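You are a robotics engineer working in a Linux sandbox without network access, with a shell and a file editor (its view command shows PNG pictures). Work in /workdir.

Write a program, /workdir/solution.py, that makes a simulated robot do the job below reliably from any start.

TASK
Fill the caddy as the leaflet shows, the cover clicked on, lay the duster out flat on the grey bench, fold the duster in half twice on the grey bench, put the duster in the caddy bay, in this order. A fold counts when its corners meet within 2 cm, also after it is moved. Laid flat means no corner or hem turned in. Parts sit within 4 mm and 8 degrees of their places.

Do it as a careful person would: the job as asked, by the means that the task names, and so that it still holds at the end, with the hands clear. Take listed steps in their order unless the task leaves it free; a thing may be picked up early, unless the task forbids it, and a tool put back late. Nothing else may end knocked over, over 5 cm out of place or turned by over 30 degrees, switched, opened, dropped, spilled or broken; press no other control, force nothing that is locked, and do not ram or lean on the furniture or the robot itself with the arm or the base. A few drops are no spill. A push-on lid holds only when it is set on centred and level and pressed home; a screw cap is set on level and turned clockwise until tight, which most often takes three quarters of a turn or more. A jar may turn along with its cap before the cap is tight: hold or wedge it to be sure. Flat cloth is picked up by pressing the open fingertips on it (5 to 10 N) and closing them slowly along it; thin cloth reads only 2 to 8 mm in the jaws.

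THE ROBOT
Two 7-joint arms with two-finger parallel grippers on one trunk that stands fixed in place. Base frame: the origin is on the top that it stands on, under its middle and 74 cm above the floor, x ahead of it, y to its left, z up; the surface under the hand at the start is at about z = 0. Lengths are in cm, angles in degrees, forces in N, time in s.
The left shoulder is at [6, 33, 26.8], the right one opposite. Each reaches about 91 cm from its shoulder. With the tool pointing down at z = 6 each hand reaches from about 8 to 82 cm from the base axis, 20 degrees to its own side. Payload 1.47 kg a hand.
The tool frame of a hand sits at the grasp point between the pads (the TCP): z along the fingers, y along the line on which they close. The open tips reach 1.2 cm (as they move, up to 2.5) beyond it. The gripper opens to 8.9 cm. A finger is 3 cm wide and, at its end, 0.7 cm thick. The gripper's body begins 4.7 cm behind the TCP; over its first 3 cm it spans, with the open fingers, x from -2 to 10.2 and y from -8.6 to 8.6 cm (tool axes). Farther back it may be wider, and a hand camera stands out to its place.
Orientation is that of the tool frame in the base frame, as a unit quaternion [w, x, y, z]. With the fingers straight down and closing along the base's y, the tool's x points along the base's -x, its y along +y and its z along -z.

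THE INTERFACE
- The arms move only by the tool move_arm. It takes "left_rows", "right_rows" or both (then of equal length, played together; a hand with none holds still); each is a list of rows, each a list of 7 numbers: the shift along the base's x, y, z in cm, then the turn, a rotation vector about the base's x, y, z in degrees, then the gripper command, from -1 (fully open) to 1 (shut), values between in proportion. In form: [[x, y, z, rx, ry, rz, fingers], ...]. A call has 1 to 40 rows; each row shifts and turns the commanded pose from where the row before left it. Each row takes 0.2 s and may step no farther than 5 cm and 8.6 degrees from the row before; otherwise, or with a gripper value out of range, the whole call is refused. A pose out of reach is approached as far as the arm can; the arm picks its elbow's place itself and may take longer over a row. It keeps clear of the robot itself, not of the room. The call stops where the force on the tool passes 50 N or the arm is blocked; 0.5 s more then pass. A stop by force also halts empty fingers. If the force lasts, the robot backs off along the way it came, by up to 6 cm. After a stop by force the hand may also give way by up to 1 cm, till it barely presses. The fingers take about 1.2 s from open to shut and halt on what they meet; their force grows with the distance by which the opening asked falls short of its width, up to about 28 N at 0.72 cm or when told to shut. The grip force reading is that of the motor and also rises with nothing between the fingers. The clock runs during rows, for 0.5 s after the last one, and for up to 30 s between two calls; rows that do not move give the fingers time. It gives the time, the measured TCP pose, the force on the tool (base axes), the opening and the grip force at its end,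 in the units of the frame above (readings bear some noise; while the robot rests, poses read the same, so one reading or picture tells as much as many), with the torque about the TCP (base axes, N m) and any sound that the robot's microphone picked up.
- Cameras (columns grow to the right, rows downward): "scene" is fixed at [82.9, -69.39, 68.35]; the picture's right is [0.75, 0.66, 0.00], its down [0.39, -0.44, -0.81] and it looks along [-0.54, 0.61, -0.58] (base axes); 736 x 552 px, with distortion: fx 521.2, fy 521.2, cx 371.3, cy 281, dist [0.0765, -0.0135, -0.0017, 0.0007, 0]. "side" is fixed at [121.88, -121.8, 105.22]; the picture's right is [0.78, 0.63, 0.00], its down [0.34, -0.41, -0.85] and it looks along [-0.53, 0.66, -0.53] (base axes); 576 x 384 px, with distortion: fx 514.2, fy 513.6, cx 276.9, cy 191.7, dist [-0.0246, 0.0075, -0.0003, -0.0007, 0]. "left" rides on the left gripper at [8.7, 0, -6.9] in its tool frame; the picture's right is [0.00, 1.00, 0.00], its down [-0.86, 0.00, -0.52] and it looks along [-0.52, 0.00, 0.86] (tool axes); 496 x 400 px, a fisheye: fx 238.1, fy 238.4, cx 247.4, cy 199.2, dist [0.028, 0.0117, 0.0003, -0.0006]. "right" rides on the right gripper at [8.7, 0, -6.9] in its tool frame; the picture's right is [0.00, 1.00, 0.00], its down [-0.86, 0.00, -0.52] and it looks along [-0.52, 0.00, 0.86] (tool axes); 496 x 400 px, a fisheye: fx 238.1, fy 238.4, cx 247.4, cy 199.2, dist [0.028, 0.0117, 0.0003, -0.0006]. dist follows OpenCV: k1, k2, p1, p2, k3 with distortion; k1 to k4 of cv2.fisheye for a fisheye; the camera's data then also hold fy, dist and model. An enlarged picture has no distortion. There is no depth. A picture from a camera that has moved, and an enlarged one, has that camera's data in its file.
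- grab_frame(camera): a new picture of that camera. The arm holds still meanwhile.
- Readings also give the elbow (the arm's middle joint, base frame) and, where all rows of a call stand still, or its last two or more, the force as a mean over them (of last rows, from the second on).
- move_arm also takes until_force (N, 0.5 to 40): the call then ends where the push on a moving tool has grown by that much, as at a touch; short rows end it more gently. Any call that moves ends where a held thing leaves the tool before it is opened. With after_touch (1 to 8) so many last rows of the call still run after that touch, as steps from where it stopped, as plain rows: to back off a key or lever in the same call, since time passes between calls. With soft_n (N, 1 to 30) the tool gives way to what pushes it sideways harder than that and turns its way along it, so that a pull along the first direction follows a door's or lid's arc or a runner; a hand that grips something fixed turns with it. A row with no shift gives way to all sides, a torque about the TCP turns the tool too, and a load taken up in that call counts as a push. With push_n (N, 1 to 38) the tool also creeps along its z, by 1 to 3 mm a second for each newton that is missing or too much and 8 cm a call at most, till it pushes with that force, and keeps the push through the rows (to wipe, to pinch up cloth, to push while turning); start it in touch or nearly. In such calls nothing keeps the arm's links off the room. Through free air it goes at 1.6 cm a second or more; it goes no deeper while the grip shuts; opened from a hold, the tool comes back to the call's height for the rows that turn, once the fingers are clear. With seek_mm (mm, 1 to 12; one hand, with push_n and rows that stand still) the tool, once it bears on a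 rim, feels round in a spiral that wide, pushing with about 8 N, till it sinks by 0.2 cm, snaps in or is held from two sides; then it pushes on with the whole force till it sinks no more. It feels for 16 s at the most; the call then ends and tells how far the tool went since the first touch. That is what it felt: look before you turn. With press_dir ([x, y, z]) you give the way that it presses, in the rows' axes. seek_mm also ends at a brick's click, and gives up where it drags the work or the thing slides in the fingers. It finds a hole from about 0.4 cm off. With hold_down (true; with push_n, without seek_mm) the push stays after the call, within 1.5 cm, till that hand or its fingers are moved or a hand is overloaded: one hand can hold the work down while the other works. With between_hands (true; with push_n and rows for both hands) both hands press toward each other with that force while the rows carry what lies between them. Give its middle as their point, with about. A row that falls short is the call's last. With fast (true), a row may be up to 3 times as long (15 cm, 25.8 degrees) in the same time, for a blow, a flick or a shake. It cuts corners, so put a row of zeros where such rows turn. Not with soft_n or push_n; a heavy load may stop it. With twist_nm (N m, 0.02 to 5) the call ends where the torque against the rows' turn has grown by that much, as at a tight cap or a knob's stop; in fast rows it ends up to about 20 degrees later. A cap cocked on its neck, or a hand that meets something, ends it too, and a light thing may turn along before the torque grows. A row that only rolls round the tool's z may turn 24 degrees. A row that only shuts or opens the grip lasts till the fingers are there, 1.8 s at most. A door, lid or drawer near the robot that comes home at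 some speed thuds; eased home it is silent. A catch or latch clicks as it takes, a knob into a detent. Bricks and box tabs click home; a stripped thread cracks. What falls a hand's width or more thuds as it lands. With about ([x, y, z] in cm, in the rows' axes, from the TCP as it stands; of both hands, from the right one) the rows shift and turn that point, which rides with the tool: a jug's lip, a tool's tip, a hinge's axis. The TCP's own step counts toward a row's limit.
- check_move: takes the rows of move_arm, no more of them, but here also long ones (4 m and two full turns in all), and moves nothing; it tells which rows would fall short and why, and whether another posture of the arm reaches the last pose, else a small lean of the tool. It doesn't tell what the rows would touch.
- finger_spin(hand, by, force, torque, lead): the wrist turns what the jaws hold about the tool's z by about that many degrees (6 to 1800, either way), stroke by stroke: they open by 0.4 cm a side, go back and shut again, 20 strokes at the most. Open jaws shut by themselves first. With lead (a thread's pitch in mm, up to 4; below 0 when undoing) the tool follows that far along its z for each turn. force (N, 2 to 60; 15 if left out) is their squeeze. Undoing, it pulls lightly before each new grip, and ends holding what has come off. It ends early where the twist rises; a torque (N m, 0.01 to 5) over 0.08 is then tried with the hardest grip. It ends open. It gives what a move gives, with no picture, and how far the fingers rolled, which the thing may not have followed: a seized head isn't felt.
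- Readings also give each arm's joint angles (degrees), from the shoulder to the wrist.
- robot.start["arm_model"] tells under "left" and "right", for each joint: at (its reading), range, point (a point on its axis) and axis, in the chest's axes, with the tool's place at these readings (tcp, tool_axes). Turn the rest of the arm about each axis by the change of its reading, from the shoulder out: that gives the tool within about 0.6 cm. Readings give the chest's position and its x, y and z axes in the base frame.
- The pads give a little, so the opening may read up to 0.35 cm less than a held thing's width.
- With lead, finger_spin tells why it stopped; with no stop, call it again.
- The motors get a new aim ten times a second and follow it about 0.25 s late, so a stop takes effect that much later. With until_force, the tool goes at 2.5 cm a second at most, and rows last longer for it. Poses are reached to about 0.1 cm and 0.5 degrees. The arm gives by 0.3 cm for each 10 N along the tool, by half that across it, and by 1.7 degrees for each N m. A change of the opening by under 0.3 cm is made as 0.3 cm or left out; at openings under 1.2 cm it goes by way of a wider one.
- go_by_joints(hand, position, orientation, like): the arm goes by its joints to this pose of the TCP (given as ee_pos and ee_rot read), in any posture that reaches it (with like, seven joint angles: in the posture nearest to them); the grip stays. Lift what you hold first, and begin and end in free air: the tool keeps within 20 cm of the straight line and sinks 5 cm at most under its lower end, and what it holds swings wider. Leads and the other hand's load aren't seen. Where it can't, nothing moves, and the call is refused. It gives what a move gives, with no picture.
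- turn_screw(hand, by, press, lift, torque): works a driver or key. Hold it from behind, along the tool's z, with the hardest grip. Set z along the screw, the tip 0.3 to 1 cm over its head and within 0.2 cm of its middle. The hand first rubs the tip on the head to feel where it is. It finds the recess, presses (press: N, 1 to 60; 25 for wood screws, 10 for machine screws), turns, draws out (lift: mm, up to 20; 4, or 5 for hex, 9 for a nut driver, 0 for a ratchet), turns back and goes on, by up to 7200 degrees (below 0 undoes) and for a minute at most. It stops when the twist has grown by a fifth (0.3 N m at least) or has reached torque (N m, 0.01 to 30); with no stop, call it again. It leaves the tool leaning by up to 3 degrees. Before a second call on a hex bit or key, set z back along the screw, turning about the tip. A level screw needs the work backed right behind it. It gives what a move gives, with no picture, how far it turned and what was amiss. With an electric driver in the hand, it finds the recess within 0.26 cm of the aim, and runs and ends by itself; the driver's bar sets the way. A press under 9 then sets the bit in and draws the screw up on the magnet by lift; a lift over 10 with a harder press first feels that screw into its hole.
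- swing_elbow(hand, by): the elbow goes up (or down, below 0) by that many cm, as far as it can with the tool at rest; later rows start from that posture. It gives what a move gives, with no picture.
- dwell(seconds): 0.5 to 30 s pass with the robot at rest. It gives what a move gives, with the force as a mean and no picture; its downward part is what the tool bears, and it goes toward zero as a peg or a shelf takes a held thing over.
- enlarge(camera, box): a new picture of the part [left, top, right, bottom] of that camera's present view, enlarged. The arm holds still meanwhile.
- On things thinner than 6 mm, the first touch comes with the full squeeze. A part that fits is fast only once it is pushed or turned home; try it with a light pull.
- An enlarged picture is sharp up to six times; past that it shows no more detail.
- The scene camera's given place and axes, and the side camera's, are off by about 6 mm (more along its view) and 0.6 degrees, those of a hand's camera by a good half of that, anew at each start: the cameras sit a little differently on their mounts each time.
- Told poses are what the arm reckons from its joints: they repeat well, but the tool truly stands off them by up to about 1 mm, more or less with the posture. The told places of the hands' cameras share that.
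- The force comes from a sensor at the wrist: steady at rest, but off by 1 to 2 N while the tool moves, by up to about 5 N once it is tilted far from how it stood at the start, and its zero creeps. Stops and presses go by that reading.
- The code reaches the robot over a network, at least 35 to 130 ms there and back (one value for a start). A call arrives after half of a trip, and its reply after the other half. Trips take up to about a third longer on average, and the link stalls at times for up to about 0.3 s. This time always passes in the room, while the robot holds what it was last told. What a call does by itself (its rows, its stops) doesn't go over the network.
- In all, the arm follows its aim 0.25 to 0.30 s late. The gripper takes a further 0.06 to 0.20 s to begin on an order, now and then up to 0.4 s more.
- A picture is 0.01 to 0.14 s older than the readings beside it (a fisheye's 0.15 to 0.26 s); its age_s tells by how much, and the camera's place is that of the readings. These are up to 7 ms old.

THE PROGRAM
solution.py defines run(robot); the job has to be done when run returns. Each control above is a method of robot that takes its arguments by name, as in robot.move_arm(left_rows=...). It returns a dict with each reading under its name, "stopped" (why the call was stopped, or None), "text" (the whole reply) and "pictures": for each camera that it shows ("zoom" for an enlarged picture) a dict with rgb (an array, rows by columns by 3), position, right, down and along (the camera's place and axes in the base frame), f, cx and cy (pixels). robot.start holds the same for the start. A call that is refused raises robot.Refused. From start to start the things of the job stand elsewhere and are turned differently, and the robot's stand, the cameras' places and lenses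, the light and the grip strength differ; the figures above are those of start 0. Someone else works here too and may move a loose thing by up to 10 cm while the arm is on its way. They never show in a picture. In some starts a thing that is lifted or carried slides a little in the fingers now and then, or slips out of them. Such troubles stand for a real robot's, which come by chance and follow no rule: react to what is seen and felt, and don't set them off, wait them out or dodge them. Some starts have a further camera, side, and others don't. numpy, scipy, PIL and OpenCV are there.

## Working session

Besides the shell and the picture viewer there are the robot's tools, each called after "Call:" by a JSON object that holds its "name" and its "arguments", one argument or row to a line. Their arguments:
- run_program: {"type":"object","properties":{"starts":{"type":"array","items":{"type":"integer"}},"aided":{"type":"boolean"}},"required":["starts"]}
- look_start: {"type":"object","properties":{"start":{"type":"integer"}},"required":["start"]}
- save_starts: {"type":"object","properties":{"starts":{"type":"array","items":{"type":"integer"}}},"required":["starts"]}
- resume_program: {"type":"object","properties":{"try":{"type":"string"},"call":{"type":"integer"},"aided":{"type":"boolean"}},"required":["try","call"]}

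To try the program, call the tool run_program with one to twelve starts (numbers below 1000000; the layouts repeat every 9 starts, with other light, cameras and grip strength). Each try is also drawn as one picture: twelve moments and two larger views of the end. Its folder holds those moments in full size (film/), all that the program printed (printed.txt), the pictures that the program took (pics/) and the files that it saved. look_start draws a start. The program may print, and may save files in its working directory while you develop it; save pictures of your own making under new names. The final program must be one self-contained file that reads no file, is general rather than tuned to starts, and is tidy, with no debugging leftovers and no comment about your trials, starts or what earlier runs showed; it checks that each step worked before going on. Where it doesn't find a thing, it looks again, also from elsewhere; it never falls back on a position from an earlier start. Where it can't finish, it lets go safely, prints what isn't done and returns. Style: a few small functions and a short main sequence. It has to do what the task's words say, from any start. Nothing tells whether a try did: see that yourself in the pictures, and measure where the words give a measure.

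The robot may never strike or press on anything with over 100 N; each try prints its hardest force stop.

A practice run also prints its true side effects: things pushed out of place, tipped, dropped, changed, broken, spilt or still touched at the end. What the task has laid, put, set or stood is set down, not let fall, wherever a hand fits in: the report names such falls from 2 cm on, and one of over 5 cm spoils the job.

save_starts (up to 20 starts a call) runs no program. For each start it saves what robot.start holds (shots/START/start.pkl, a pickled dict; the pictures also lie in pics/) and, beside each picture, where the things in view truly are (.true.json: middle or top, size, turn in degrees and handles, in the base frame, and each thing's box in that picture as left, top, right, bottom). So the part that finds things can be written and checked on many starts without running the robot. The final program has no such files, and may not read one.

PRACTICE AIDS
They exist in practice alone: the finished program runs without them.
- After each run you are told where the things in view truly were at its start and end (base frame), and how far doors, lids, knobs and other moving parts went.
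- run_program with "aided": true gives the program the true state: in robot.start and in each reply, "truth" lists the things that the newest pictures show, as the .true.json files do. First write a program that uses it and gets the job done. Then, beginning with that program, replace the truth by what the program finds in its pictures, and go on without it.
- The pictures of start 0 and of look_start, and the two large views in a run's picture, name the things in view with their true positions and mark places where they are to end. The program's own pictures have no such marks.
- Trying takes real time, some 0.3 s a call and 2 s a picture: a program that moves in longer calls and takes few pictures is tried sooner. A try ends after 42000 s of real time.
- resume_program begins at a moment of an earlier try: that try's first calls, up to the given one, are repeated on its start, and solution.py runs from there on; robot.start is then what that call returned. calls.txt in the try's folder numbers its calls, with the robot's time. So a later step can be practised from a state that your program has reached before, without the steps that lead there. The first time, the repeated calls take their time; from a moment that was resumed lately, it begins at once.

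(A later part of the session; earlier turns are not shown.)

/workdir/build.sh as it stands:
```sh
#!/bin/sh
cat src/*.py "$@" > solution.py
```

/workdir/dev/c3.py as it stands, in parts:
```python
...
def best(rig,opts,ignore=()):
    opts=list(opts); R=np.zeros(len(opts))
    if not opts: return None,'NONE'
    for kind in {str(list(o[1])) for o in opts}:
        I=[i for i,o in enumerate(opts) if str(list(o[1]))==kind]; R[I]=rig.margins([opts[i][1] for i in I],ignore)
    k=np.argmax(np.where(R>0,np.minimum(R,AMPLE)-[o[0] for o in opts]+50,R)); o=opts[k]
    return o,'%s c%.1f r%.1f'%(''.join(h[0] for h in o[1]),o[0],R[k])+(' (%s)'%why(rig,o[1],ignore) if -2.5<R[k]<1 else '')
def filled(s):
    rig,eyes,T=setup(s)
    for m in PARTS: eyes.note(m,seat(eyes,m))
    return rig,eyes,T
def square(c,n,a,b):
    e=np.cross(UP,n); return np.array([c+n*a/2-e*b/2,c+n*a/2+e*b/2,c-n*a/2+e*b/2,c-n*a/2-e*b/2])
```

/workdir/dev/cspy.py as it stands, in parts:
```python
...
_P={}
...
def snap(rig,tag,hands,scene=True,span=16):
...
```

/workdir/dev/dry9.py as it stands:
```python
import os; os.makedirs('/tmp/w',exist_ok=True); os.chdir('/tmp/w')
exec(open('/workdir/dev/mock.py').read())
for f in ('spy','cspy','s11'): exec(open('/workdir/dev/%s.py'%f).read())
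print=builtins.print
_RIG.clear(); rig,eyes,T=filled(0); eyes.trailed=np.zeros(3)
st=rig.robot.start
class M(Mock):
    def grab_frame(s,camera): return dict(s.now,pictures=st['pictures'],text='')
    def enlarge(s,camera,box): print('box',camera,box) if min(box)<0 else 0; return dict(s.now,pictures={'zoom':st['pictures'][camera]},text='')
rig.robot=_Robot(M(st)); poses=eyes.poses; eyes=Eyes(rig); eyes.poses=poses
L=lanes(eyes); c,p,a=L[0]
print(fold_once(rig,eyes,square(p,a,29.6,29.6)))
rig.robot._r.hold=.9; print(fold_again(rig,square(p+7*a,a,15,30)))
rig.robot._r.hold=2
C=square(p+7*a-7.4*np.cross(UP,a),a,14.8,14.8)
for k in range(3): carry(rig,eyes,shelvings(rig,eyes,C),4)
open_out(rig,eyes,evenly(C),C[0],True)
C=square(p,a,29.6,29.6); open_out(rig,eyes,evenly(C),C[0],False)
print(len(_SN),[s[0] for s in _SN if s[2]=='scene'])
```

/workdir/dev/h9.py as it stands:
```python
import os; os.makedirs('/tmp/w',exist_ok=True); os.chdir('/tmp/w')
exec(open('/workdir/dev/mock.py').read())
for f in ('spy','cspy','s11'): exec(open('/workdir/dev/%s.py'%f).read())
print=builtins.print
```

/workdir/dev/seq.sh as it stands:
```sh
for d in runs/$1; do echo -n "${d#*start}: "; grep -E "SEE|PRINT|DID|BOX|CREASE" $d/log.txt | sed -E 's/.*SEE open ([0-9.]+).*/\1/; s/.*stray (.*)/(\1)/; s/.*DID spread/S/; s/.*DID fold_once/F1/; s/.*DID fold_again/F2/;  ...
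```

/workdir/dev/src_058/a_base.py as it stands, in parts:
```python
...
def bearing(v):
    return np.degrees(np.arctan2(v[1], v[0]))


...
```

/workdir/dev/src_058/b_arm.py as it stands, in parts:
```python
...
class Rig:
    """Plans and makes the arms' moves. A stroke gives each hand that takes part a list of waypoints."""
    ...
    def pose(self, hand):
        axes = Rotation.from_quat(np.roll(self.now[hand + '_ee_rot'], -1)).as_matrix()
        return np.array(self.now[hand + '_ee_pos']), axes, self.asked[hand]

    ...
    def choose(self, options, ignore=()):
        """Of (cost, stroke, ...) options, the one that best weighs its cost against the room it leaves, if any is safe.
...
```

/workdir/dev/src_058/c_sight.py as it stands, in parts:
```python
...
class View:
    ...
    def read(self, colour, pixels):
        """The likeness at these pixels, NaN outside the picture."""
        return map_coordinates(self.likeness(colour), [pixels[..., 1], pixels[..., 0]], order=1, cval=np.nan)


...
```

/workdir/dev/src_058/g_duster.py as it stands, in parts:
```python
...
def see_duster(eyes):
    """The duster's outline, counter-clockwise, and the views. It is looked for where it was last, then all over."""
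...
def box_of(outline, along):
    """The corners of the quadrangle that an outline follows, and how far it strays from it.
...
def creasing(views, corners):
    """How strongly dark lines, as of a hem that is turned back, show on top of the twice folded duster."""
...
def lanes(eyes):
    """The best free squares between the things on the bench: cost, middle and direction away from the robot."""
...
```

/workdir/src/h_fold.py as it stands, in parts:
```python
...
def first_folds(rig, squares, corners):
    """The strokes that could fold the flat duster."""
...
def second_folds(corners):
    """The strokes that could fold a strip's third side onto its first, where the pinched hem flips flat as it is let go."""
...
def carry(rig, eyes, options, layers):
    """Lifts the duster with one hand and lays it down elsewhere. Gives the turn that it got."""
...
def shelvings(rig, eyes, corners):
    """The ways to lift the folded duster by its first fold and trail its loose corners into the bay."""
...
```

```bash
cd /workdir && cat > /tmp/t3.py <<'E'
exec(open('/workdir/dev/c3.py').read())
import time
for s in (0,1,2,3,4,5,6,7,8,11,12):
    rig,eyes,T=filled(s); L=lanes(eyes); c,p,a=L[0]; t=time.time()
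    O=first_folds(rig,L,square(p,a,29.6,29.6)); o=rig.choose(O); way=o[2]
    w=o[1]['left'][8],o[1]['right'][8]; spine=np.mean([x[0]+2.4*x[1][:,2] for x in w],0)*(1,1,0)
    print(s,'%.0fs'%(time.time()-t),len(O),p,'%.0f'%bearing(a),'hems face %.0f'%bearing(way),best(rig,[o])[1],end=' | ')
    C=square(spine+7.4*way,way,14.7,29.8); o2,txt=best(rig,second_folds(np.roll(C,1,0))); print(txt,end=' | ')
    C=square(spine+7.4*way+7.4*o2[2],way,14.8,14.8); O=list(shelvings(rig,eyes,C)); o3=rig.choose(O,['caddy'])
    print(len(O),o3 and (best(rig,[o3],['caddy'])[1],best(rig,[(0,o3[2])],['caddy'])[1]))
E
python3 /tmp/t3.py; python3 dev/dry9.py | tail -3
```

```text
0 5s 78 [36.  0.  0.] -0 hems face 180 lr c2.1 r2.0 | l c0.5 r3.0 | 4 ('l c1.2 r3.8', 'l c0.0 r1.4')
1 5s 78 [35.  3.  0.] -0 hems face 180 lr c2.5 r0.3 (lbeh 0.3@5 rbeh 0.5@5 lblac 2.1@2) | l c1.0 r2.2 | 4 ('l c1.2 r2.5', 'l c0.0 r1.4')
2 4s 53 [31.  9.  0.] -60 hems face 135 lr c3.5 r0.7 (lbeh 0.7@5 arms 2.2@9 lblac 2.5@2) | l c1.0 r1.2 | 6 ('l c0.3 r1.6', 'l c0.0 r3.8')
3 4s 25 [35.  7.  0.] -45 hems face 135 lr c3.5 r0.7 (lblac 0.7@2 lbeh 0.7@5 arms 2.2@11) | l c1.0 r1.2 | 6 ('l c0.3 r1.6', 'l c0.0 r3.8')
4 5s 76 [35.  0.  0.] -0 hems face 180 lr c2.5 r1.7 | l c0.5 r2.6 | 4 ('l c1.1 r3.4', 'l c0.0 r1.4')
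5 5s 62 [36.  0.  0.] -0 hems face 180 lr c2.1 r2.0 | l c0.5 r3.0 | 4 ('l c1.2 r3.8', 'l c0.0 r1.4')
6 5s 67 [36.  0.  0.] -0 hems face 180 lr c2.1 r2.0 | l c0.5 r3.0 | 4 ('l c1.2 r3.8', 'l c0.0 r1.4')
7 5s 57 [36.  1.  0.] -0 hems face 180 lr c2.3 r1.5 | l c0.5 r2.2 | 4 ('l c1.2 r3.5', 'l c0.0 r1.4')
8 5s 83 [34. 10.  0.] -8 hems face 172 lr c4.5 r0.8 (arms 0.8@9 lbeh 0.9@0 lblac 3.0@2) | l c0.5 r3.6 | 6 ('l c2.1 r1.9', 'l c0.0 r4.3')
11 4s 53 [31.  9.  0.] -60 hems face 135 lr c3.5 r0.7 (lbeh 0.7@5 arms 2.2@9 lblac 2.5@2) | l c1.0 r1.2 | 6 ('l c0.3 r1.6', 'l c0.0 r3.8')
12 4s 41 [35.  7.  0.] -45 hems face 135 lr c3.7 r0.7 (lblac 0.7@2 lbeh 0.7@5 arms 2.2@11) | l c1.0 r1.2 | 6 ('l c0.3 r1.5', 'l c0.0 r3.8')
[-1.  0. -0.]
[-0. -1.  0.]
40 ['c0', 'c0', 'c0', 'c0', 'c0', 'c1', 'c1', 'c1', 'c1', 'c1', 'c2', 'c2', 'c2', 'c2', 'c2']
```

```bash
cd /workdir && cat > dev/s12.py <<'E'

# ---- study: hang-and-lay fold 1, carry B2 x2
_S=dict(tag=None,carries=0,next=None); _P['names']=('VAR',); VAR=''
_play=Rig.play
def play(s,rows,**how):
    r=_play(s,rows,**how); hands=list(rows)
    if _S['tag'] and s.pose(hands[0])[0][2]<7.2: snap(s,_S['tag'],hands)
    return r
Rig.play=play
_open=open_out
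def open_out(*a): _S['next']=None; _open(*a)
_shelv=shelvings
def shelvings(*a): _S['next']='c%d'%_S['carries']; return _shelv(*a)
_pressed=lay_pressed
def lay_pressed(rig,stroke,*a):
    _S['tag']=None if a else _S['next']; _S['carries']+=str(_S['next'])[0]=='c'
    try: _pressed(rig,stroke,*a)
    finally: _S['tag']=None
_tend=tend_duster
def tend_duster(rig,eyes,folds):
    _S['n']=_S.get('n',0)+1
    if _S['n']>10: return True
    if not _S['carries']: return _tend(rig,eyes,folds)
    outline,views=see_duster(eyes); corners,stray=box_of(outline,folds[0]); creasing(views,corners)
    if _S['carries']>1 or rig.whim>1: return True
    folds[0]=carry(rig,eyes,shelvings(rig,eyes,corners),4)@folds[0]
E
sed -i 's/s11/s12/' dev/dry9.py dev/h9.py; python3 dev/dry9.py | tail -1; ./build.sh dev/spy.py dev/cspy.py dev/s12.py
```

```text
18 ['c0', 'c0', 'c0', 'c1', 'c1', 'c1', 'c2', 'c2', 'c2']
```

Call:
{"name": "run_program", "arguments": {
  "starts": [141,142,143,144,145,146,147,148,149,150,151,152],
  "aided": true
}}

```text
start 141: the program ran to its end; ended at 696 s after 336 calls; force stops 0; side effects: none; picture: runs/059_start141/film.png
truly, at the start (base frame, cm): pump bottle middle [31.4, -32.9, 6.6], turned 83.0 degrees; slim black marker middle [32.9, -21.0, 6.9], turned 83.0 degrees; slim orange marker middle [32.2, -26.5, 6.9], turned 83.0 degrees; red eraser middle [42.5, -25.3, 2.5], turned 83.0 degrees; pump cover middle [41.2, -35.2, 2.6], turned 83.0 degrees; duster middle [27.4, 2.8, 2.0], its own corners [[36.1, 7.5, 0.3], [35.7, -2.5, 0.4], [17.6, -3.1, 0.3], [26.1, 14.9, 0.6]], 29% lying open; grey bench top [12.6, -2.0, 0.0], turned -90.0 degrees; caddy bay top [37.6, 39.0, 0.6], turned 90.0 degrees; small parts board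 middle [37.0, -28.6, 1.9], turned 83.0 degrees; cleaning caddy middle [37.6, 35.0, 2.0], turned 90.0 degrees
truly, at the end (base frame, cm): pump bottle middle [30.6, 25.5, 6.3], turned 79.0 degrees; slim black marker middle [36.2, 23.2, 6.2], turned 93.0 degrees; slim orange marker middle [36.2, 42.8, 1.3], turned 116.0 degrees; red eraser middle [42.5, -25.3, 2.5], turned 82.0 degrees; pump cover middle [30.6, 25.5, 10.8], turned 91.0 degrees; duster middle [27.4, 2.8, 2.0], its own corners [[36.1, 7.5, 0.3], [35.7, -2.5, 0.4], [17.6, -3.1, 0.3], [26.1, 14.9, 0.6]], 29% lying open; grey bench top [12.6, -2.0, 0.0], turned -90.0 degrees; caddy bay top [37.5, 39.5, 0.6], turned 90.0 degrees; cleaning caddy middle [37.5, 35.5, 2.0], turned 90.0 degrees; board eraser middle [68.0, 64.6, 25.9], turned 0.0 degrees
Setback (placing the bottle): it slipped out of the fingers
Setback (placing the orange marker): it slipped out of the fingers
Setback (placing the orange marker): it slipped out of the fingers
Setback (placing the orange marker): the orange marker is not in its seat
Setback (placing the orange marker): the orange marker has moved
Setback (placing the orange marker): the orange marker has moved
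Setback (placing the orange marker): the orange marker has moved
Setback (placing the orange marker): the orange marker has moved
Setback (placing the orange marker): the orange marker has moved
Not done: placing the orange marker

start 142: the program ran to its end; ended at 1082 s after 482 calls; force stops 0; side effects: none; picture: runs/059_start142/film.png
truly, at the start (base frame, cm): pump bottle middle [32.2, -34.4, 6.6], turned 109.0 degrees; slim black marker middle [28.4, -23.0, 6.9], turned 109.0 degrees; slim orange marker middle [30.2, -28.2, 6.9], turned 109.0 degrees; red eraser middle [38.8, -22.7, 2.5], turned 109.0 degrees; pump cover middle [42.0, -32.2, 2.6], turned 109.0 degrees; duster middle [27.4, 2.8, 2.0], its own corners [[36.1, 7.5, 0.3], [35.7, -2.5, 0.4], [17.6, -3.1, 0.3], [26.1, 14.9, 0.6]], 29% lying open; grey bench top [12.6, -2.0, 0.0], turned -90.0 degrees; caddy bay top [37.6, 39.0, 0.6], turned 90.0 degrees; small parts board middle [35.4, -28.1, 1.9], turned 109.0 degrees; cleaning caddy middle [37.6, 35.0, 2.0], turned 90.0 degrees
truly, at the end (base frame, cm): pump bottle middle [30.9, 25.3, 6.3], turned 114.0 degrees; slim black marker middle [36.5, 23.0, 6.2], turned 121.0 degrees; slim orange marker middle [36.5, 27.3, 6.2], turned 102.0 degrees; red eraser middle [43.3, 25.4, 2.2], turned 0.0 degrees; pump cover middle [30.9, 25.3, 10.8], turned 129.0 degrees; duster middle [36.9, 38.0, 1.9], its own corners [[42.6, 32.2, 2.8], [43.8, 30.2, 2.0], [43.5, 30.4, 1.4], [44.1, 31.5, 0.9]], 26% lying open; grey bench top [12.6, -2.0, 0.0], turned -90.0 degrees; caddy bay top [37.7, 39.3, 0.6], turned 90.0 degrees; board eraser middle [68.0, 64.6, 25.9], turned 0.0 degrees; cleaning caddy middle [37.7, 35.3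, 2.0], turned 90.0 degrees
Setback (folding and stowing the duster): the pinch missed the cloth

start 143: the program ran to its end; ended at 911 s after 418 calls; force stops 0; side effects: none; picture: runs/059_start143/film.png
truly, at the start (base frame, cm): pump bottle middle [30.0, -21.3, 6.6], turned 84.0 degrees; slim black marker middle [31.3, -9.4, 6.9], turned 84.0 degrees; slim orange marker middle [30.7, -14.8, 6.9], turned 84.0 degrees; red eraser middle [40.9, -13.5, 2.5], turned 84.0 degrees; pump cover middle [39.8, -23.4, 2.6], turned 84.0 degrees; duster middle [27.4, 12.8, 2.0], its own corners [[36.1, 17.5, 0.3], [35.7, 7.5, 0.4], [17.7, 6.9, 0.3], [26.1, 24.9, 0.6]], 29% lying open; grey bench top [12.6, 8.0, 0.0], turned -90.0 degrees; caddy bay top [37.6, 49.0, 0.6], turned 90.0 degrees; small parts board middle [35.5, -16.9, 1.9], turned 84.0 degrees; cleaning caddy middle [37.6, 45.0, 2.0], turned 90.0 degrees
truly, at the end (base frame, cm): pump bottle middle [30.9, 34.9, 6.3], turned 67.0 degrees; slim black marker middle [36.6, 32.6, 6.2], turned 14.0 degrees; slim orange marker middle [36.6, 37.0, 6.2], turned 96.0 degrees; red eraser middle [43.3, 35.0, 2.2], turned 0.0 degrees; pump cover middle [30.9, 34.9, 10.8], turned 83.0 degrees; duster middle [35.6, 48.6, 1.9], its own corners [[42.7, 41.6, 1.5], [43.4, 42.4, 0.9], [42.0, 43.4, 2.9], [43.1, 41.9, 2.1]], 25% lying open; grey bench top [12.6, 8.0, 0.0], turned -90.0 degrees; caddy bay top [37.8, 48.9, 0.6], turned 90.0 degrees; board eraser middle [68.0, 74.6, 25.9], turned 0.0 degrees; cleaning caddy middle [37.8, 44.9, 2.0], turned 90.0 degrees

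start 144: the program ran to its end; ended at 1138 s after 497 calls; force stops 0; side effects: none; picture: runs/059_start144/film.png
truly, at the start (base frame, cm): pump bottle middle [33.5, -36.5, 6.6], turned 111.0 degrees; slim black marker middle [29.2, -25.3, 6.9], turned 111.0 degrees; slim orange marker middle [31.2, -30.4, 6.9], turned 111.0 degrees; red eraser middle [39.7, -24.6, 2.5], turned 111.0 degrees; pump cover middle [43.2, -33.9, 2.6], turned 111.0 degrees; duster middle [27.4, 2.8, 2.0], its own corners [[36.1, 7.5, 0.3], [35.7, -2.5, 0.4], [17.6, -3.1, 0.3], [26.1, 14.9, 0.6]], 29% lying open; grey bench top [12.6, -2.0, 0.0], turned -90.0 degrees; caddy bay top [37.6, 39.0, 0.6], turned 90.0 degrees; small parts board middle [36.4, -30.1, 1.9], turned 111.0 degrees; cleaning caddy middle [37.6, 35.0, 2.0], turned 90.0 degrees
truly, at the end (base frame, cm): pump bottle middle [30.8, 25.0, 6.3], turned 116.0 degrees; slim black marker middle [36.4, 22.7, 6.2], turned 106.0 degrees; slim orange marker middle [36.5, 27.0, 6.2], turned 97.0 degrees; red eraser middle [43.2, 24.9, 2.2], turned 180.0 degrees; pump cover middle [30.8, 25.0, 10.8], turned 118.0 degrees; duster middle [36.0, 38.4, 1.8], its own corners [[41.9, 32.6, 2.8], [43.1, 31.0, 2.4], [42.8, 31.0, 1.6], [43.0, 31.7, 1.0]], 27% lying open; grey bench top [12.6, -2.0, 0.0], turned -90.0 degrees; caddy bay top [37.8, 39.0, 0.6], turned 89.0 degrees; board eraser middle [68.0, 64.6, 25.9], turned 0.0 degrees; cleaning caddy middle [37.7, 35.0, 2.0], turned 89.0 degrees

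start 145: the program ran to its end; ended at 952 s after 436 calls; force stops 0; side effects: none; picture: runs/059_start145/film.png
truly, at the start (base frame, cm): pump bottle middle [30.6, -30.1, 6.6], turned 98.0 degrees; slim black marker middle [28.9, -18.2, 6.9], turned 98.0 degrees; slim orange marker middle [29.7, -23.7, 6.9], turned 98.0 degrees; red eraser middle [39.3, -19.8, 2.5], turned 98.0 degrees; pump cover middle [40.6, -29.8, 2.6], turned 98.0 degrees; duster middle [27.4, 2.8, 2.0], its own corners [[36.1, 7.5, 0.3], [35.7, -2.5, 0.4], [17.6, -3.1, 0.3], [26.1, 14.9, 0.6]], 29% lying open; grey bench top [12.6, -2.0, 0.0], turned -90.0 degrees; caddy bay top [37.6, 39.0, 0.6], turned 90.0 degrees; small parts board middle [34.8, -24.5, 1.9], turned 98.0 degrees; cleaning caddy middle [37.6, 35.0, 2.0], turned 90.0 degrees
truly, at the end (base frame, cm): pump bottle middle [30.8, 25.1, 6.3], turned 97.0 degrees; slim black marker middle [36.4, 22.8, 6.2], turned 97.0 degrees; slim orange marker middle [36.3, 27.1, 6.2], turned 109.0 degrees; red eraser middle [43.2, 25.2, 2.2], turned 0.0 degrees; pump cover middle [30.8, 25.1, 10.8], turned 90.0 degrees; duster middle [36.5, 38.6, 2.0], its own corners [[43.6, 31.4, 1.4], [43.7, 32.0, 0.9], [42.4, 32.8, 2.9], [43.8, 31.5, 2.0]], 25% lying open; grey bench top [12.6, -2.0, 0.0], turned -90.0 degrees; caddy bay top [37.5, 39.1, 0.6], turned 90.0 degrees; cleaning caddy middle [37.5, 35.1, 2.0], turned 90.0 degrees; board eraser middle [68.0, 64.6, 25.9], turned 0.0 degrees
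Setback (folding and stowing the duster): the pinch missed the cloth

start 146: the program ran to its end; ended at 1644 s after 664 calls; force stops 0; side effects: none; picture: runs/059_start146/film.png
truly, at the start (base frame, cm): pump bottle middle [6.8, -17.0, 6.6], turned 52.0 degrees; slim black marker middle [14.2, -7.5, 6.9], turned 52.0 degrees; slim orange marker middle [10.8, -11.9, 6.9], turned 52.0 degrees; red eraser middle [20.2, -16.1, 2.5], turned 52.0 degrees; pump cover middle [14.0, -23.9, 2.6], turned 52.0 degrees; duster middle [28.5, 10.9, 2.0], its own corners [[37.9, 8.1, 0.3], [30.5, 1.3, 0.4], [17.4, 13.6, 0.3], [36.1, 20.4, 0.6]], 29% lying open; grey bench top [14.6, 18.0, 0.0], turned -135.0 degrees; caddy bay top [61.2, 29.3, 0.6], turned 45.0 degrees; small parts board middle [13.8, -16.1, 1.9], turned 52.0 degrees; cleaning caddy middle [58.4, 26.4, 2.0], turned 45.0 degrees
truly, at the end (base frame, cm): pump bottle middle [46.4, 24.2, 6.3], turned 54.0 degrees; slim black marker middle [48.8, 18.6, 6.2], turned 95.0 degrees; slim orange marker middle [51.8, 21.6, 6.2], turned 38.0 degrees; red eraser middle [55.2, 15.5, 2.2], turned 135.0 degrees; pump cover middle [46.4, 24.2, 10.8], turned 61.0 degrees; duster middle [25.9, 14.2, 0.8], its own corners [[12.4, 12.6, 0.3], [35.5, -4.4, 2.1], [13.1, 13.3, 0.9], [30.1, 34.9, 0.9]], 50% lying open; grey bench top [14.6, 18.0, 0.0], turned -135.0 degrees; caddy bay top [61.1, 29.3, 0.6], turned 45.0 degrees; cleaning caddy middle [58.3, 26.4, 2.0], turned 45.0 degrees; small parts board middle [13.8, -16.1, 1.9], turned 52.0 degrees; caddy leaflet middle [-20.0, 15.9, 13.3], turned 44.0 degrees
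Setback (placing the eraser): it slipped out of the fingers
Setback (placing the eraser): the eraser needs another grip
Setback (placing the eraser): the eraser is not in the fingers
Setback (placing the eraser): it slipped out of the fingers

start 147: the program ran to its end; ended at 938 s after 434 calls; force stops 0; side effects: none; picture: runs/059_start147/film.png
truly, at the start (base frame, cm): pump bottle middle [8.9, -11.6, 6.6], turned 19.0 degrees; slim black marker middle [20.2, -7.6, 6.9], turned 19.0 degrees; slim orange marker middle [15.0, -9.4, 6.9], turned 19.0 degrees; red eraser middle [20.7, -18.1, 2.5], turned 19.0 degrees; pump cover middle [11.2, -21.4, 2.6], turned 19.0 degrees; duster middle [28.4, 10.9, 2.0], its own corners [[37.9, 8.1, 0.3], [30.5, 1.3, 0.4], [17.4, 13.6, 0.3], [36.1, 20.4, 0.6]], 29% lying open; grey bench top [14.6, 18.0, 0.0], turned -135.0 degrees; caddy bay top [61.2, 29.3, 0.6], turned 45.0 degrees; cleaning caddy middle [58.4, 26.5, 2.0], turned 45.0 degrees; small parts board middle [15.2, -14.7, 1.9], turned 19.0 degrees
truly, at the end (base frame, cm): pump bottle middle [46.5, 24.3, 6.3], turned 21.0 degrees; slim black marker middle [48.9, 18.6, 6.2], turned -50.0 degrees; slim orange marker middle [51.9, 21.7, 6.2], turned 15.0 degrees; red eraser middle [55.3, 15.5, 2.2], turned -45.0 degrees; pump cover middle [46.5, 24.3, 10.8], turned 27.0 degrees; duster middle [62.0, 28.7, 2.0], its own corners [[62.8, 39.1, 2.1], [61.9, 38.5, 1.6], [61.9, 38.3, 0.9], [61.4, 37.0, 3.2]], 25% lying open; grey bench top [14.6, 18.0, 0.0], turned -135.0 degrees; caddy bay top [61.2, 29.3, 0.6], turned 45.0 degrees; cleaning caddy middle [58.4, 26.5, 2.0], turned 45.0 degrees; board eraser middle [100.8, 25.9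, 25.9], turned -45.0 degrees

start 148: the program ran to its end; ended at 1030 s after 477 calls; force stops 0; side effects: none; picture: runs/059_start148/film.png
truly, at the start (base frame, cm): pump bottle middle [30.5, -35.4, 6.6], turned 86.0 degrees; slim black marker middle [31.3, -23.5, 6.9], turned 86.0 degrees; slim orange marker middle [30.9, -28.9, 6.9], turned 86.0 degrees; red eraser middle [41.1, -27.1, 2.5], turned 86.0 degrees; pump cover middle [40.4, -37.1, 2.6], turned 86.0 degrees; duster middle [27.4, 2.8, 2.0], its own corners [[36.1, 7.5, 0.3], [35.7, -2.5, 0.4], [17.6, -3.1, 0.3], [26.1, 14.9, 0.6]], 29% lying open; grey bench top [12.6, -2.0, 0.0], turned -90.0 degrees; caddy bay top [37.6, 39.0, 0.6], turned 90.0 degrees; small parts board middle [35.8, -30.8, 1.9], turned 86.0 degrees; cleaning caddy middle [37.6, 35.0, 2.0], turned 90.0 degrees
truly, at the end (base frame, cm): pump bottle middle [30.5, 25.1, 6.3], turned 124.0 degrees; slim black marker middle [36.0, 22.8, 6.2], turned 102.0 degrees; slim orange marker middle [36.0, 27.1, 6.2], turned 94.0 degrees; red eraser middle [42.9, 25.0, 2.2], turned -1.0 degrees; pump cover middle [30.5, 25.1, 10.8], turned 64.0 degrees; duster middle [36.3, 37.8, 1.9], its own corners [[40.8, 29.7, 0.9], [43.4, 32.3, 2.6], [42.7, 29.4, 2.8], [42.7, 30.6, 1.6]], 26% lying open; grey bench top [12.6, -2.0, 0.0], turned -90.0 degrees; caddy bay top [37.5, 39.0, 0.6], turned 89.0 degrees; board eraser middle [68.0, 64.6, 25.9], turned 0.0 degrees; cleaning caddy middle [37.4, 35.0, 2.0], turned 89.0 degrees
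Setback (placing the eraser): the eraser is not in the fingers

start 149: the program ran to its end; ended at 889 s after 413 calls; force stops 0; side effects: none; picture: runs/059_start149/film.png
truly, at the start (base frame, cm): pump bottle middle [32.1, -33.4, 6.6], turned 84.0 degrees; slim black marker middle [33.4, -21.5, 6.9], turned 84.0 degrees; slim orange marker middle [32.8, -26.9, 6.9], turned 84.0 degrees; red eraser middle [43.0, -25.5, 2.5], turned 84.0 degrees; pump cover middle [41.9, -35.4, 2.6], turned 84.0 degrees; duster middle [27.4, 2.8, 2.0], its own corners [[36.1, 7.5, 0.3], [35.7, -2.5, 0.4], [17.6, -3.1, 0.3], [26.1, 14.9, 0.6]], 29% lying open; grey bench top [12.6, -2.0, 0.0], turned -90.0 degrees; caddy bay top [37.6, 39.0, 0.6], turned 90.0 degrees; cleaning caddy middle [37.6, 35.0, 2.0], turned 90.0 degrees; small parts board middle [37.6, -29.0, 1.9], turned 84.0 degrees
truly, at the end (base frame, cm): pump bottle middle [30.7, 25.0, 6.3], turned 127.0 degrees; slim black marker middle [36.2, 22.6, 6.2], turned 100.0 degrees; slim orange marker middle [36.3, 27.0, 6.2], turned 95.0 degrees; red eraser middle [43.1, 25.0, 2.2], turned 0.0 degrees; pump cover middle [30.7, 25.0, 10.8], turned 67.0 degrees; duster middle [36.1, 38.5, 1.9], its own corners [[43.2, 31.8, 0.9], [42.9, 33.2, 3.1], [42.6, 30.8, 2.0], [43.3, 32.2, 1.6]], 25% lying open; grey bench top [12.6, -2.0, 0.0], turned -90.0 degrees; caddy bay top [37.6, 38.9, 0.6], turned 90.0 degrees; cleaning caddy middle [37.5, 34.9, 2.0], turned 90.0 degrees; board eraser middle [68.0, 64.6, 25.9], turned 0.0 degrees

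start 150: the program ran to its end; ended at 1073 s after 485 calls; force stops 0; side effects: none; picture: runs/059_start150/film.png
truly, at the start (base frame, cm): pump bottle middle [31.4, -32.9, 6.6], turned 83.0 degrees; slim black marker middle [32.9, -21.0, 6.9], turned 83.0 degrees; slim orange marker middle [32.2, -26.5, 6.9], turned 83.0 degrees; red eraser middle [42.5, -25.3, 2.5], turned 83.0 degrees; pump cover middle [41.2, -35.2, 2.6], turned 83.0 degrees; duster middle [27.4, 2.8, 2.0], its own corners [[36.1, 7.5, 0.3], [35.7, -2.5, 0.4], [17.6, -3.1, 0.3], [26.1, 14.9, 0.6]], 29% lying open; grey bench top [12.6, -2.0, 0.0], turned -90.0 degrees; caddy bay top [37.6, 39.0, 0.6], turned 90.0 degrees; small parts board middle [37.0, -28.6, 1.9], turned 83.0 degrees; cleaning caddy middle [37.6, 35.0, 2.0], turned 90.0 degrees
truly, at the end (base frame, cm): pump bottle middle [31.1, 25.1, 6.3], turned 104.0 degrees; slim black marker middle [36.6, 22.8, 6.2], turned 79.0 degrees; slim orange marker middle [36.6, 27.1, 6.2], turned 72.0 degrees; red eraser middle [43.5, 25.0, 2.2], turned 0.0 degrees; pump cover middle [31.1, 25.1, 10.8], turned 77.0 degrees; duster middle [36.8, 37.9, 1.8], its own corners [[44.1, 32.7, 2.7], [44.3, 31.1, 2.0], [43.9, 30.8, 1.5], [43.4, 30.9, 0.9]], 25% lying open; grey bench top [12.6, -2.0, 0.0], turned -90.0 degrees; caddy bay top [37.9, 39.1, 0.6], turned 90.0 degrees; board eraser middle [68.0, 64.6, 25.9], turned 0.0 degrees; cleaning caddy middle [37.9, 35.1, 2.0], turned 90.0 degrees
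Setback (placing the bottle): it slipped out of the fingers

start 151: the program ran to its end; ended at 1016 s after 463 calls; force stops 0; side effects: none; picture: runs/059_start151/film.png
truly, at the start (base frame, cm): pump bottle middle [32.2, -34.4, 6.6], turned 109.0 degrees; slim black marker middle [28.4, -23.0, 6.9], turned 109.0 degrees; slim orange marker middle [30.2, -28.2, 6.9], turned 109.0 degrees; red eraser middle [38.8, -22.7, 2.5], turned 109.0 degrees; pump cover middle [42.0, -32.2, 2.6], turned 109.0 degrees; duster middle [27.4, 2.8, 2.0], its own corners [[36.1, 7.5, 0.3], [35.7, -2.5, 0.4], [17.6, -3.1, 0.3], [26.1, 14.9, 0.6]], 29% lying open; grey bench top [12.6, -2.0, 0.0], turned -90.0 degrees; caddy bay top [37.6, 39.0, 0.6], turned 90.0 degrees; small parts board middle [35.4, -28.1, 1.9], turned 109.0 degrees; cleaning caddy middle [37.6, 35.0, 2.0], turned 90.0 degrees
truly, at the end (base frame, cm): pump bottle middle [30.8, 25.1, 6.3], turned 106.0 degrees; slim black marker middle [36.4, 22.8, 6.2], turned 108.0 degrees; slim orange marker middle [36.4, 27.1, 6.2], turned 108.0 degrees; red eraser middle [43.2, 25.1, 2.2], turned 0.0 degrees; pump cover middle [30.8, 25.1, 10.8], turned 101.0 degrees; duster middle [36.8, 37.4, 1.8], its own corners [[42.8, 29.1, 3.0], [43.5, 32.0, 2.8], [42.5, 29.7, 1.3], [43.0, 29.7, 2.0]], 26% lying open; grey bench top [12.6, -2.0, 0.0], turned -90.0 degrees; caddy bay top [37.6, 39.0, 0.6], turned 90.0 degrees; board eraser middle [68.0, 64.6, 25.9], turned 0.0 degrees; cleaning caddy middle [37.6, 35.0, 2.0], turned 90.0 degrees

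start 152: the program ran to its end; ended at 1056 s after 489 calls; force stops 0; side effects: none; picture: runs/059_start152/film.png
truly, at the start (base frame, cm): pump bottle middle [30.0, -21.3, 6.6], turned 84.0 degrees; slim black marker middle [31.3, -9.4, 6.9], turned 84.0 degrees; slim orange marker middle [30.7, -14.8, 6.9], turned 84.0 degrees; red eraser middle [40.9, -13.5, 2.5], turned 84.0 degrees; pump cover middle [39.8, -23.4, 2.6], turned 84.0 degrees; duster middle [27.4, 12.8, 2.0], its own corners [[36.1, 17.5, 0.3], [35.7, 7.5, 0.4], [17.7, 6.9, 0.3], [26.1, 24.9, 0.6]], 29% lying open; grey bench top [12.6, 8.0, 0.0], turned -90.0 degrees; caddy bay top [37.6, 49.0, 0.6], turned 90.0 degrees; small parts board middle [35.5, -16.9, 1.9], turned 84.0 degrees; cleaning caddy middle [37.6, 45.0, 2.0], turned 90.0 degrees
truly, at the end (base frame, cm): pump bottle middle [30.3, 35.5, 6.3], turned 68.0 degrees; slim black marker middle [35.9, 33.1, 6.2], turned 18.0 degrees; slim orange marker middle [36.0, 37.5, 6.2], turned 86.0 degrees; red eraser middle [42.8, 35.4, 2.2], turned -1.0 degrees; pump cover middle [30.3, 35.5, 10.8], turned 81.0 degrees; duster middle [35.3, 49.1, 2.0], its own corners [[41.9, 41.8, 0.9], [40.9, 43.3, 2.9], [42.0, 41.2, 2.2], [41.9, 41.6, 1.6]], 25% lying open; grey bench top [12.6, 8.0, 0.0], turned -90.0 degrees; caddy bay top [37.3, 49.4, 0.6], turned 89.0 degrees; cleaning caddy middle [37.2, 45.4, 2.0], turned 89.0 degrees
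```

```bash
cd /workdir && python3 dev/ev4.py '059_*'; sh dev/seq.sh '059_*'
```

```text
059_start142  F1 L 0.6 0.5 R -1.2 -0.6 top 2.9
   F2 -0.5,-2.1,1.3| -0.2,-0.9,0.3| -0.7,-1.3,0.8| max 2.2 1.01 tilt -12
   CA  -0.5,-2.4,2.7|  0.1,-1.3,0.9| -0.2,-2.0,1.4| max 2.4 2.24 open 0.25 top 4.7
   CA  -1.1,-2.1,2.0| -1.5,-0.8,0.9| -0.8,-1.8,1.4| max 2.3 2.16 open 0.26 top 3.9
059_start143  F1 L -0.2 -0.2 R 0.9 0.5 top 1.7
   F2  0.3, 1.7,2.1| -0.3, 0.7,0.8| -0.1, 0.9,0.3| max 1.7 0.93 tilt -12
   CA   0.4, 2.0,2.8| -0.8, 0.6,1.5| -0.9, 1.0,0.9| max 2.0 2.18 open 0.25 top 4.1
   CA   1.0, 1.6,2.9|  0.4,-0.3,1.5| -0.3, 0.5,0.9| max 1.9 2.21 open 0.25 top 4.2
059_start144  F1 L 0.2 0.5 R 1.2 0.5 top 2.7
   F2  0.7, 1.6,2.2|  0.3, 0.8,0.3|  0.1, 0.3,0.9| max 1.7 0.87 tilt -12
   CA   0.9, 1.5,2.8| -0.1, 0.9,1.0|  0.0, 0.1,1.6| max 1.8 1.93 open 0.26 top 3.5
   CA   1.1, 1.7,2.8|  0.1, 0.7,1.0|  0.3, 0.0,1.6| max 2.0 1.99 open 0.27 top 3.7
059_start145  F1 L -0.2 -0.5 R 1.0 0.5 top 2.1
   F2  0.6, 1.4,2.3|  0.0, 0.0,0.8|  0.3, 0.5,0.3| max 1.5 1.11 tilt -24
   CA   1.1, 1.4,2.9|  0.2,-0.2,1.4|  0.2, 0.5,0.9| max 1.8 2.01 open 0.25 top 3.7
   CA   1.4, 1.3,2.9|  0.2,-0.1,1.4|  0.1, 0.5,0.9| max 1.9 2.01 open 0.25 top 4.5
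059_start147  F1 L -0.7 -0.0 R -0.6 0.2 top 2.8
   F2 -0.6, 0.3,0.3| -0.7,-0.9,2.3| -0.6, 0.7,1.7| max 1.6 0.96 tilt 0
   CA  -0.2,-0.1,0.9| -0.6,-1.2,3.1| -0.3, 1.0,2.1| max 2.2 2.08 open 0.26 top 3.8
   CA  -0.1,-0.1,0.9| -0.7,-1.4,3.2| -0.2, 1.1,2.1| max 2.5 2.04 open 0.25 top 4.5
059_start148  F1 L 1.1 -0.5 R 0.9 -0.7 top 1.8
   F2  0.4, 2.1,2.0|  0.3, 1.2,0.3| -0.8, 1.8,1.0| max 2.1 1.04 tilt -12
   CA  -0.2, 2.6,2.6|  0.7, 0.7,0.9| -0.5, 1.6,1.5| max 2.6 1.99 open 0.26 top 3.5
   CA  -0.6, 2.9,2.6|  1.9, 0.3,0.9|  0.0, 1.2,1.6| max 3.7 2.13 open 0.26 top 4.3
059_start149  F1 L -0.7 0.1 R -0.6 0.1 top 2.2
   F2 -0.1,-1.8,1.4| -1.0,-0.7,1.0| -0.3,-0.8,0.3| max 1.8 1.0 tilt 0
   CA   0.4,-2.3,2.1| -0.6,-1.1,1.6| -0.4,-1.5,0.9| max 2.3 2.28 open 0.26 top 3.7
   CA   0.3,-2.4,2.0| -0.4,-1.0,1.6| -0.3,-1.4,0.9| max 2.4 2.04 open 0.25 top 4.0
059_start150  F1 L 0.6 0.6 R 1.2 0.6 top 2.7
   F2  0.5, 1.6,2.2|  0.2, 1.1,0.3| -0.4, 0.5,0.9| max 1.7 0.96 tilt -12
   CA   0.1, 2.0,2.7|  1.5, 0.1,0.9|  0.3,-0.0,1.4| max 2.4 1.83 open 0.25 top 3.8
   CA   0.1, 1.6,2.7|  0.9,-0.2,0.9|  0.4,-0.3,1.5| max 1.9 1.97 open 0.25 top 3.6
059_start151  F1 L 1.3 -0.5 R -0.3 0.5 top 2.0
   F2  0.2,-2.1,1.1|  0.8,-1.4,0.3| -0.5,-0.8,0.9| max 2.1 0.88 tilt -12
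   CA   0.4,-2.7,1.9|  0.5,-2.2,0.9| -0.3,-1.4,1.6| max 2.7 2.2 open 0.26 top 3.9
   CA   0.8,-2.9,3.0|  1.1,-2.3,1.3|  0.6,-2.3,2.0| max 3.0 2.06 open 0.26 top 3.7
059_start152  F1 L 0.7 -0.4 R -0.7 0.3 top 2.5
   F2 -0.1,-1.9,1.4|  0.3,-0.8,0.3| -0.5,-0.5,1.0| max 1.9 0.97 tilt -12
   CA  -0.7,-2.1,2.2| -0.9,-1.4,0.9| -0.9,-1.7,1.6| max 2.2 2.09 open 0.26 top 4.6
   CA  -1.0,-2.1,2.2| -1.0,-1.5,0.9| -0.9,-1.7,1.6| max 2.4 2.16 open 0.25 top 4.7
141: [it slipped out] [it slipped out] [it slipped out] [the orange mar] [the orange mar] [the orange mar] [the orange mar] [the orange mar] [the orange mar] [placing the or] 
142: 0.29 (11.9) S 0.76 (2.5) S 0.83 (0.6) S 1.00 (0.5) F1 0.50 (1.2) [the pinch miss] 0.49 (0.8) F2 0.26 (1.0) c.024 C 0.25 (2.8) c.027 C 0.26 (2.9) c.026 
143: 0.29 (11.5) S 0.79 (1.9) S 1.00 (0.5) F1 0.51 (0.7) F2 0.27 (0.6) c.016 C 0.25 (0.7) c.021 C 0.25 (1.0) c.030 
144: 0.29 (12.1) S 0.79 (3.0) S 0.93 (2.5) S 0.79 (0.6) S 1.00 (0.4) F1 0.50 (1.0) F2 0.27 (0.8) c.013 C 0.26 (2.0) c.021 C 0.27 (2.0) c.020 
145: 0.29 (12.2) S 0.89 (4.0) S 1.00 (0.4) F1 0.51 (0.7) [the pinch miss] 0.52 (0.9) F2 0.27 (0.7) c.016 C 0.25 (0.7) c.027 C 0.25 (1.5) c.019 
146: [it slipped out] [the eraser nee] [the eraser is ] [it slipped out] 0.29 (11.7) S 0.44 (18.7) S 0.51 (4.3) S 0.46 (3.5) S 0.50 (4.5) S 0.49 (6.4) S 0.44 (17.0) S 0.47 (3.5) S 0.49 (inf) S 0.47 (2.4) S 
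147: 0.29 (12.8) S 0.69 (7.5) S 1.00 (1.0) S 0.99 (0.6) F1 0.51 (0.8) F2 0.27 (0.6) c.023 C 0.26 (0.6) c.023 C 0.25 (0.8) c.024 
148: [the eraser is ] 0.29 (11.3) S 0.76 (4.4) S 0.94 (3.2) S 1.00 (0.4) F1 0.51 (1.0) F2 0.27 (1.0) c.027 C 0.26 (1.5) c.027 C 0.26 (2.6) c.022 
149: 0.29 (11.6) S 0.91 (2.1) S 1.00 (0.5) F1 0.52 (0.6) F2 0.27 (0.9) c.018 C 0.26 (0.5) c.019 C 0.25 (1.8) c.018 
150: [it slipped out] 0.29 (12.3) S 0.75 (2.6) S 0.92 (6.5) S 1.00 (0.6) F1 0.51 (1.0) F2 0.28 (0.9) c.019 C 0.25 (2.2) c.030 C 0.25 (2.3) c.026 
151: 0.29 (11.3) S 0.45 (2.5) S 0.63 (7.7) S 1.00 (0.4) F1 0.51 (1.0) F2 0.27 (0.8) c.019 C 0.26 (2.4) c.026 C 0.26 (2.8) c.027 
152: 0.29 (12.4) S 0.74 (4.0) S 0.94 (1.5) S 0.99 (0.7) S 1.00 (0.5) F1 0.50 (0.7) F2 0.27 (0.9) c.028 C 0.26 (0.7) c.022 C 0.25 (0.9) c.023 
```

```bash
cd /workdir && cat > dev/ev4.py <<'E'
# layer offsets (u: from spine 1, v: from spine 2) relative to the bottom corner, after fold 1, fold 2 and the carry
import sys,glob,pickle,numpy as np
for d in sorted(sum((glob.glob('runs/'+g) for g in sys.argv[1:]),[])):
    try: E=pickle.load(open(d+'/events.pkl','rb'))
    except Exception: continue
    order=None
    for i,e in enumerate(E):
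        if e['kind']!='lay': continue
        p=[x for x in E[:i] if x['kind']=='pinch'][-1]; see=next((x for x in E[i:] if x['kind']=='see'),None)
        if not see or not see['truth']: continue
        T=see['truth']; c=np.array(T['own_corners']); mx=np.linalg.norm(c[:,None,:2]-c[:,:2],axis=2).max()
        show=lambda:' '.join('%4.1f,%4.1f|'%((c[k]-c[order[0]])@u,(c[k]-c[order[0]])@v) for k in order[1:])+' MAX %.1f w%.1f'%(mx,*p['w'].values())
        if len(e['stroke'])==2:
            u=e['r']; v=np.cross(u,[0,0,1.]); o=np.argsort(-c@v); R,L=(x[np.argsort(c[x,2])] for x in (o[:2],o[2:])); order=[*R,*L[::-1]]
            print('\n'+d[14:],*e['par'].values(),'F1 %4.1f,%4.1f %4.1f,%4.1f'%tuple((c[k[1]]-c[k[0]])@w for k in (R,L) for w in (u,v)),end='')
        elif order and p['layers']==2: print('  F2',*e['par'].values(),show(),end='')
        elif order and p['layers']==4:
            a0=np.cross(next(iter(p['stroke'].values()))[0][1][:,1],[0,0,1.]); a1=e['r']@a0; an=np.arctan2(a1[1],a1[0])-np.arctan2(a0[1],a0[0])
            Rz=np.array([[np.cos(an),-np.sin(an),0],[np.sin(an),np.cos(an),0],[0,0,1]]); u,v=Rz@u,Rz@v
            print('  CA',*e['par'].values(),show(),'o%.2f'%T['lies_open'],end='')
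print()
E
python3 dev/ev4.py '059_*'; for s in 142 144 148 149; do grep -B4 -A1 "DID fold_once" runs/059_start$s/log.txt | cut -c1-220 | tail -4;  grep SEE runs/059_start$s/log.txt | grep "open 1.00" | tail -1; done
```

```text
142  F1  0.6, 0.5  1.2, 0.5  F2   0.6, 0.4|  0.4, 1.2| -0.2,-0.9| MAX 2.2 w1.0  CA   0.2, 0.7|  0.6, 1.1|  0.0,-1.3| MAX 2.4 w2.2 o0.25  CA  -0.6, 1.1| -0.3, 1.3| -1.5,-0.7| MAX 2.3 w2.2 o0.26
143  F1  0.2, 0.2  0.9, 0.5  F2   0.2, 0.2| -0.1, 0.9| -0.4,-0.8| MAX 1.7 w0.9  CA  -0.1, 0.4| -0.9, 1.0| -1.3,-1.0| MAX 2.0 w2.2 o0.25  CA  -0.8, 0.8| -0.3, 0.5| -1.3,-1.1| MAX 1.9 w2.2 o0.25
144  F1  0.2, 0.5  1.2, 0.5  F2   0.2, 0.5|  0.3, 0.8| -0.4,-0.8| MAX 1.7 w0.9  CA  -0.1, 0.8| -0.1, 0.9| -1.0,-0.6| MAX 1.8 w1.9 o0.26  CA  -0.2, 0.7|  0.1, 0.7| -1.0,-1.0| MAX 2.0 w2.0 o0.27
145  F1  0.2, 0.5  1.0, 0.5  F2   0.3, 0.5|  0.3, 0.5| -0.3,-0.9| MAX 1.5 w1.1  CA  -0.0, 0.7|  0.2, 0.5| -0.9,-0.9| MAX 1.8 w2.0 o0.25  CA  -0.1, 0.6|  0.1, 0.5| -1.3,-0.8| MAX 1.9 w2.0 o0.25
147  F1  0.6,-0.2  0.7, 0.0  F2   0.6,-0.3| -0.0, 0.4| -0.1,-1.1| MAX 1.6 w1.0  CA   0.2, 0.1| -0.1, 1.1| -0.4,-1.1| MAX 2.2 w2.1 o0.26  CA   0.1, 0.1| -0.1, 1.2| -0.6,-1.3| MAX 2.5 w2.0 o0.25
148  F1  1.1,-0.5  0.9,-0.7  F2   1.1,-0.6|  0.3, 1.2| -0.0,-0.9| MAX 2.1 w1.0  CA   1.2,-0.9|  0.7, 0.7|  1.0,-1.9| MAX 2.6 w2.0 o0.26  CA   1.9,-0.9|  1.9, 0.3|  2.5,-2.7| MAX 3.7 w2.1 o0.26
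149  F1  0.7,-0.1  0.6,-0.1  F2   0.7,-0.1| -0.2, 1.0| -0.3,-0.8| MAX 1.8 w1.0  CA   0.2,-0.4| -0.8, 0.8| -0.4,-1.5| MAX 2.3 w2.3 o0.26  CA   0.1,-0.4| -0.6, 1.0| -0.3,-1.4| MAX 2.4 w2.0 o0.25
150  F1  0.6, 0.6  1.2, 0.6  F2   0.6, 0.6|  0.2, 1.1| -0.3,-0.5| MAX 1.7 w1.0  CA   1.2, 0.1|  1.5, 0.1|  1.4,-1.9| MAX 2.4 w1.8 o0.25  CA   0.5, 0.1|  0.9,-0.2|  0.8,-1.8| MAX 1.9 w2.0 o0.25
151  F1  1.3,-0.5  0.3,-0.5  F2   1.3,-0.6|  0.6, 0.7|  0.8,-1.4| MAX 2.1 w0.9  CA   0.7,-0.8|  0.1, 0.5|  0.5,-2.2| MAX 2.7 w2.2 o0.26  CA   0.5, 0.0|  0.3, 0.6|  1.1,-2.3| MAX 3.0 w2.1 o0.26
152  F1  0.7,-0.4  0.7,-0.3  F2   0.8,-0.3|  0.4, 1.1|  0.3,-0.8| MAX 1.9 w1.0  CA   0.0, 0.3| -0.2, 0.7| -0.9,-1.4| MAX 2.2 w2.1 o0.26  CA  -0.0, 0.2|  0.1, 0.6| -1.0,-1.5| MAX 2.4 w2.2 o0.25
[785 #339]   move_arm {'until_force': 3} l [34.45 13.17  2.98] F[-0.1  0.7  2.5] w4.51 r [ 32.99 -12.44   2.99] F[ 0.1 -0.3  2.3] w4.48 stopped in row 10 (left hand): the force on the tool changed
[788 #340]   move_arm {'push_n': 10, 'press_dir': [0, 0, -1]} l [32.79 13.04  2.98] F[2.9 0.7 9.8] w0.48 r [ 31.29 -12.19   2.99] F[ 2.4 -0.3 10.1] w0.48 
[810 #349] DID fold_once
[835 #361] SEE open 0.50 top 2.9 [[35.7,-14.3,0.3],[34.5,-13.8,1.3],[34.2,16.0,0.9],[34.8,15.5,0.3]] d [ 0.8  1.3 29.3 29.8 29.8 30.3]
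[759 #330] SEE open 1.00 top 1.2 [[47.5,-15.4,0.3],[18.5,-13.2,0.5],[19.6,15.5,0.3],[49.4,14.3,0.4]] d [28.7 29.1 29.8 29.8 41.4 41.6]
[879 #374]   move_arm {'until_force': 3} l [33.45 12.62  2.95] F[0.1 0.8 2.1] w4.51 r [ 33.27 -13.07   2.99] F[ 0.2 -0.5  1.9] w4.48 stopped in row 10 (left hand): the force on the tool changed
[882 #375]   move_arm {'push_n': 10, 'press_dir': [0, 0, -1]} l [31.75 12.49  2.91] F[ 2.2  2.  11.4] w0.45 r [ 31.53 -12.88   2.97] F[2.  0.2 9.4] w0.45 
[904 #384] DID fold_once
[926 #396] SEE open 0.50 top 2.7 [[35.4,-15.4,0.3],[34.2,-14.9,1.0],[34.7,14.9,1.0],[34.9,14.4,0.4]] d [ 0.5  1.3 29.3 29.8 29.8 30.3]
[854 #365] SEE open 1.00 top 0.7 [[48.0,-15.4,0.3],[18.3,-14.8,0.4],[18.5,14.4,0.3],[48.3,14.5,0.3]] d [29.2 29.7 29.8 29.9 41.9 41.9]
[793 #354]   move_arm {'until_force': 3} l [33.69 12.45  2.97] F[-0.9 -0.2  3.2] w4.56 r [ 31.69 -13.05   3.03] F[-0.3 -0.5  1.2] w4.48 stopped in row 9 (left hand): the force on the tool changed 
[796 #355]   move_arm {'push_n': 10, 'press_dir': [0, 0, -1]} l [31.97 12.42  2.97] F[ 1.1 -0.1 10.5] w0.44 r [ 29.9  -12.76   2.97] F[ 2.2 -0.9 10.3] w0.44 
[816 #364] DID fold_once
[836 #376] SEE open 0.51 top 1.8 [[34.8,15.3,0.3],[33.8,-14.4,0.5],[32.9,-15.1,1.1],[33.7,14.8,1.3]] d [ 1.1  1.2 29.2 29.7 29.9 30.5]
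[768 #345] SEE open 1.00 top 0.8 [[48.6,13.5,0.3],[46.1,-16.0,0.3],[16.5,-14.0,0.3],[18.9,14.8,0.7]] d [28.9 29.6 29.7 29.7 41.1 42.3]
[644 #295]   move_arm {'until_force': 3} l [37.62 13.17  2.98] F[0.  0.4 2.6] w4.49 r [ 37.3  -12.62   3.  ] F[-0.4  0.1  0.9] w4.49 stopped in row 10 (left hand): the force on the tool changed
[647 #296]   move_arm {'push_n': 10, 'press_dir': [0, 0, -1]} l [35.96 13.01  2.99] F[2.7 0.6 9.4] w0.48 r [ 35.54 -12.36   2.96] F[ 2.6 -0.7 10.5] w0.43 
[669 #305] DID fold_once
[695 #317] SEE open 0.52 top 2.2 [[35.1,15.0,0.3],[34.8,-14.9,0.3],[34.2,-15.0,1.0],[34.4,14.9,1.0]] d [ 0.6  0.7 29.8 29.9 29.9 30. ]
[628 #288] SEE open 1.00 top 0.8 [[52.6,14.6,0.3],[52.1,-14.4,0.7],[22.7,-14.2,0.3],[23.0,15.5,0.4]] d [29.  29.4 29.6 29.7 41.5 41.7]
```

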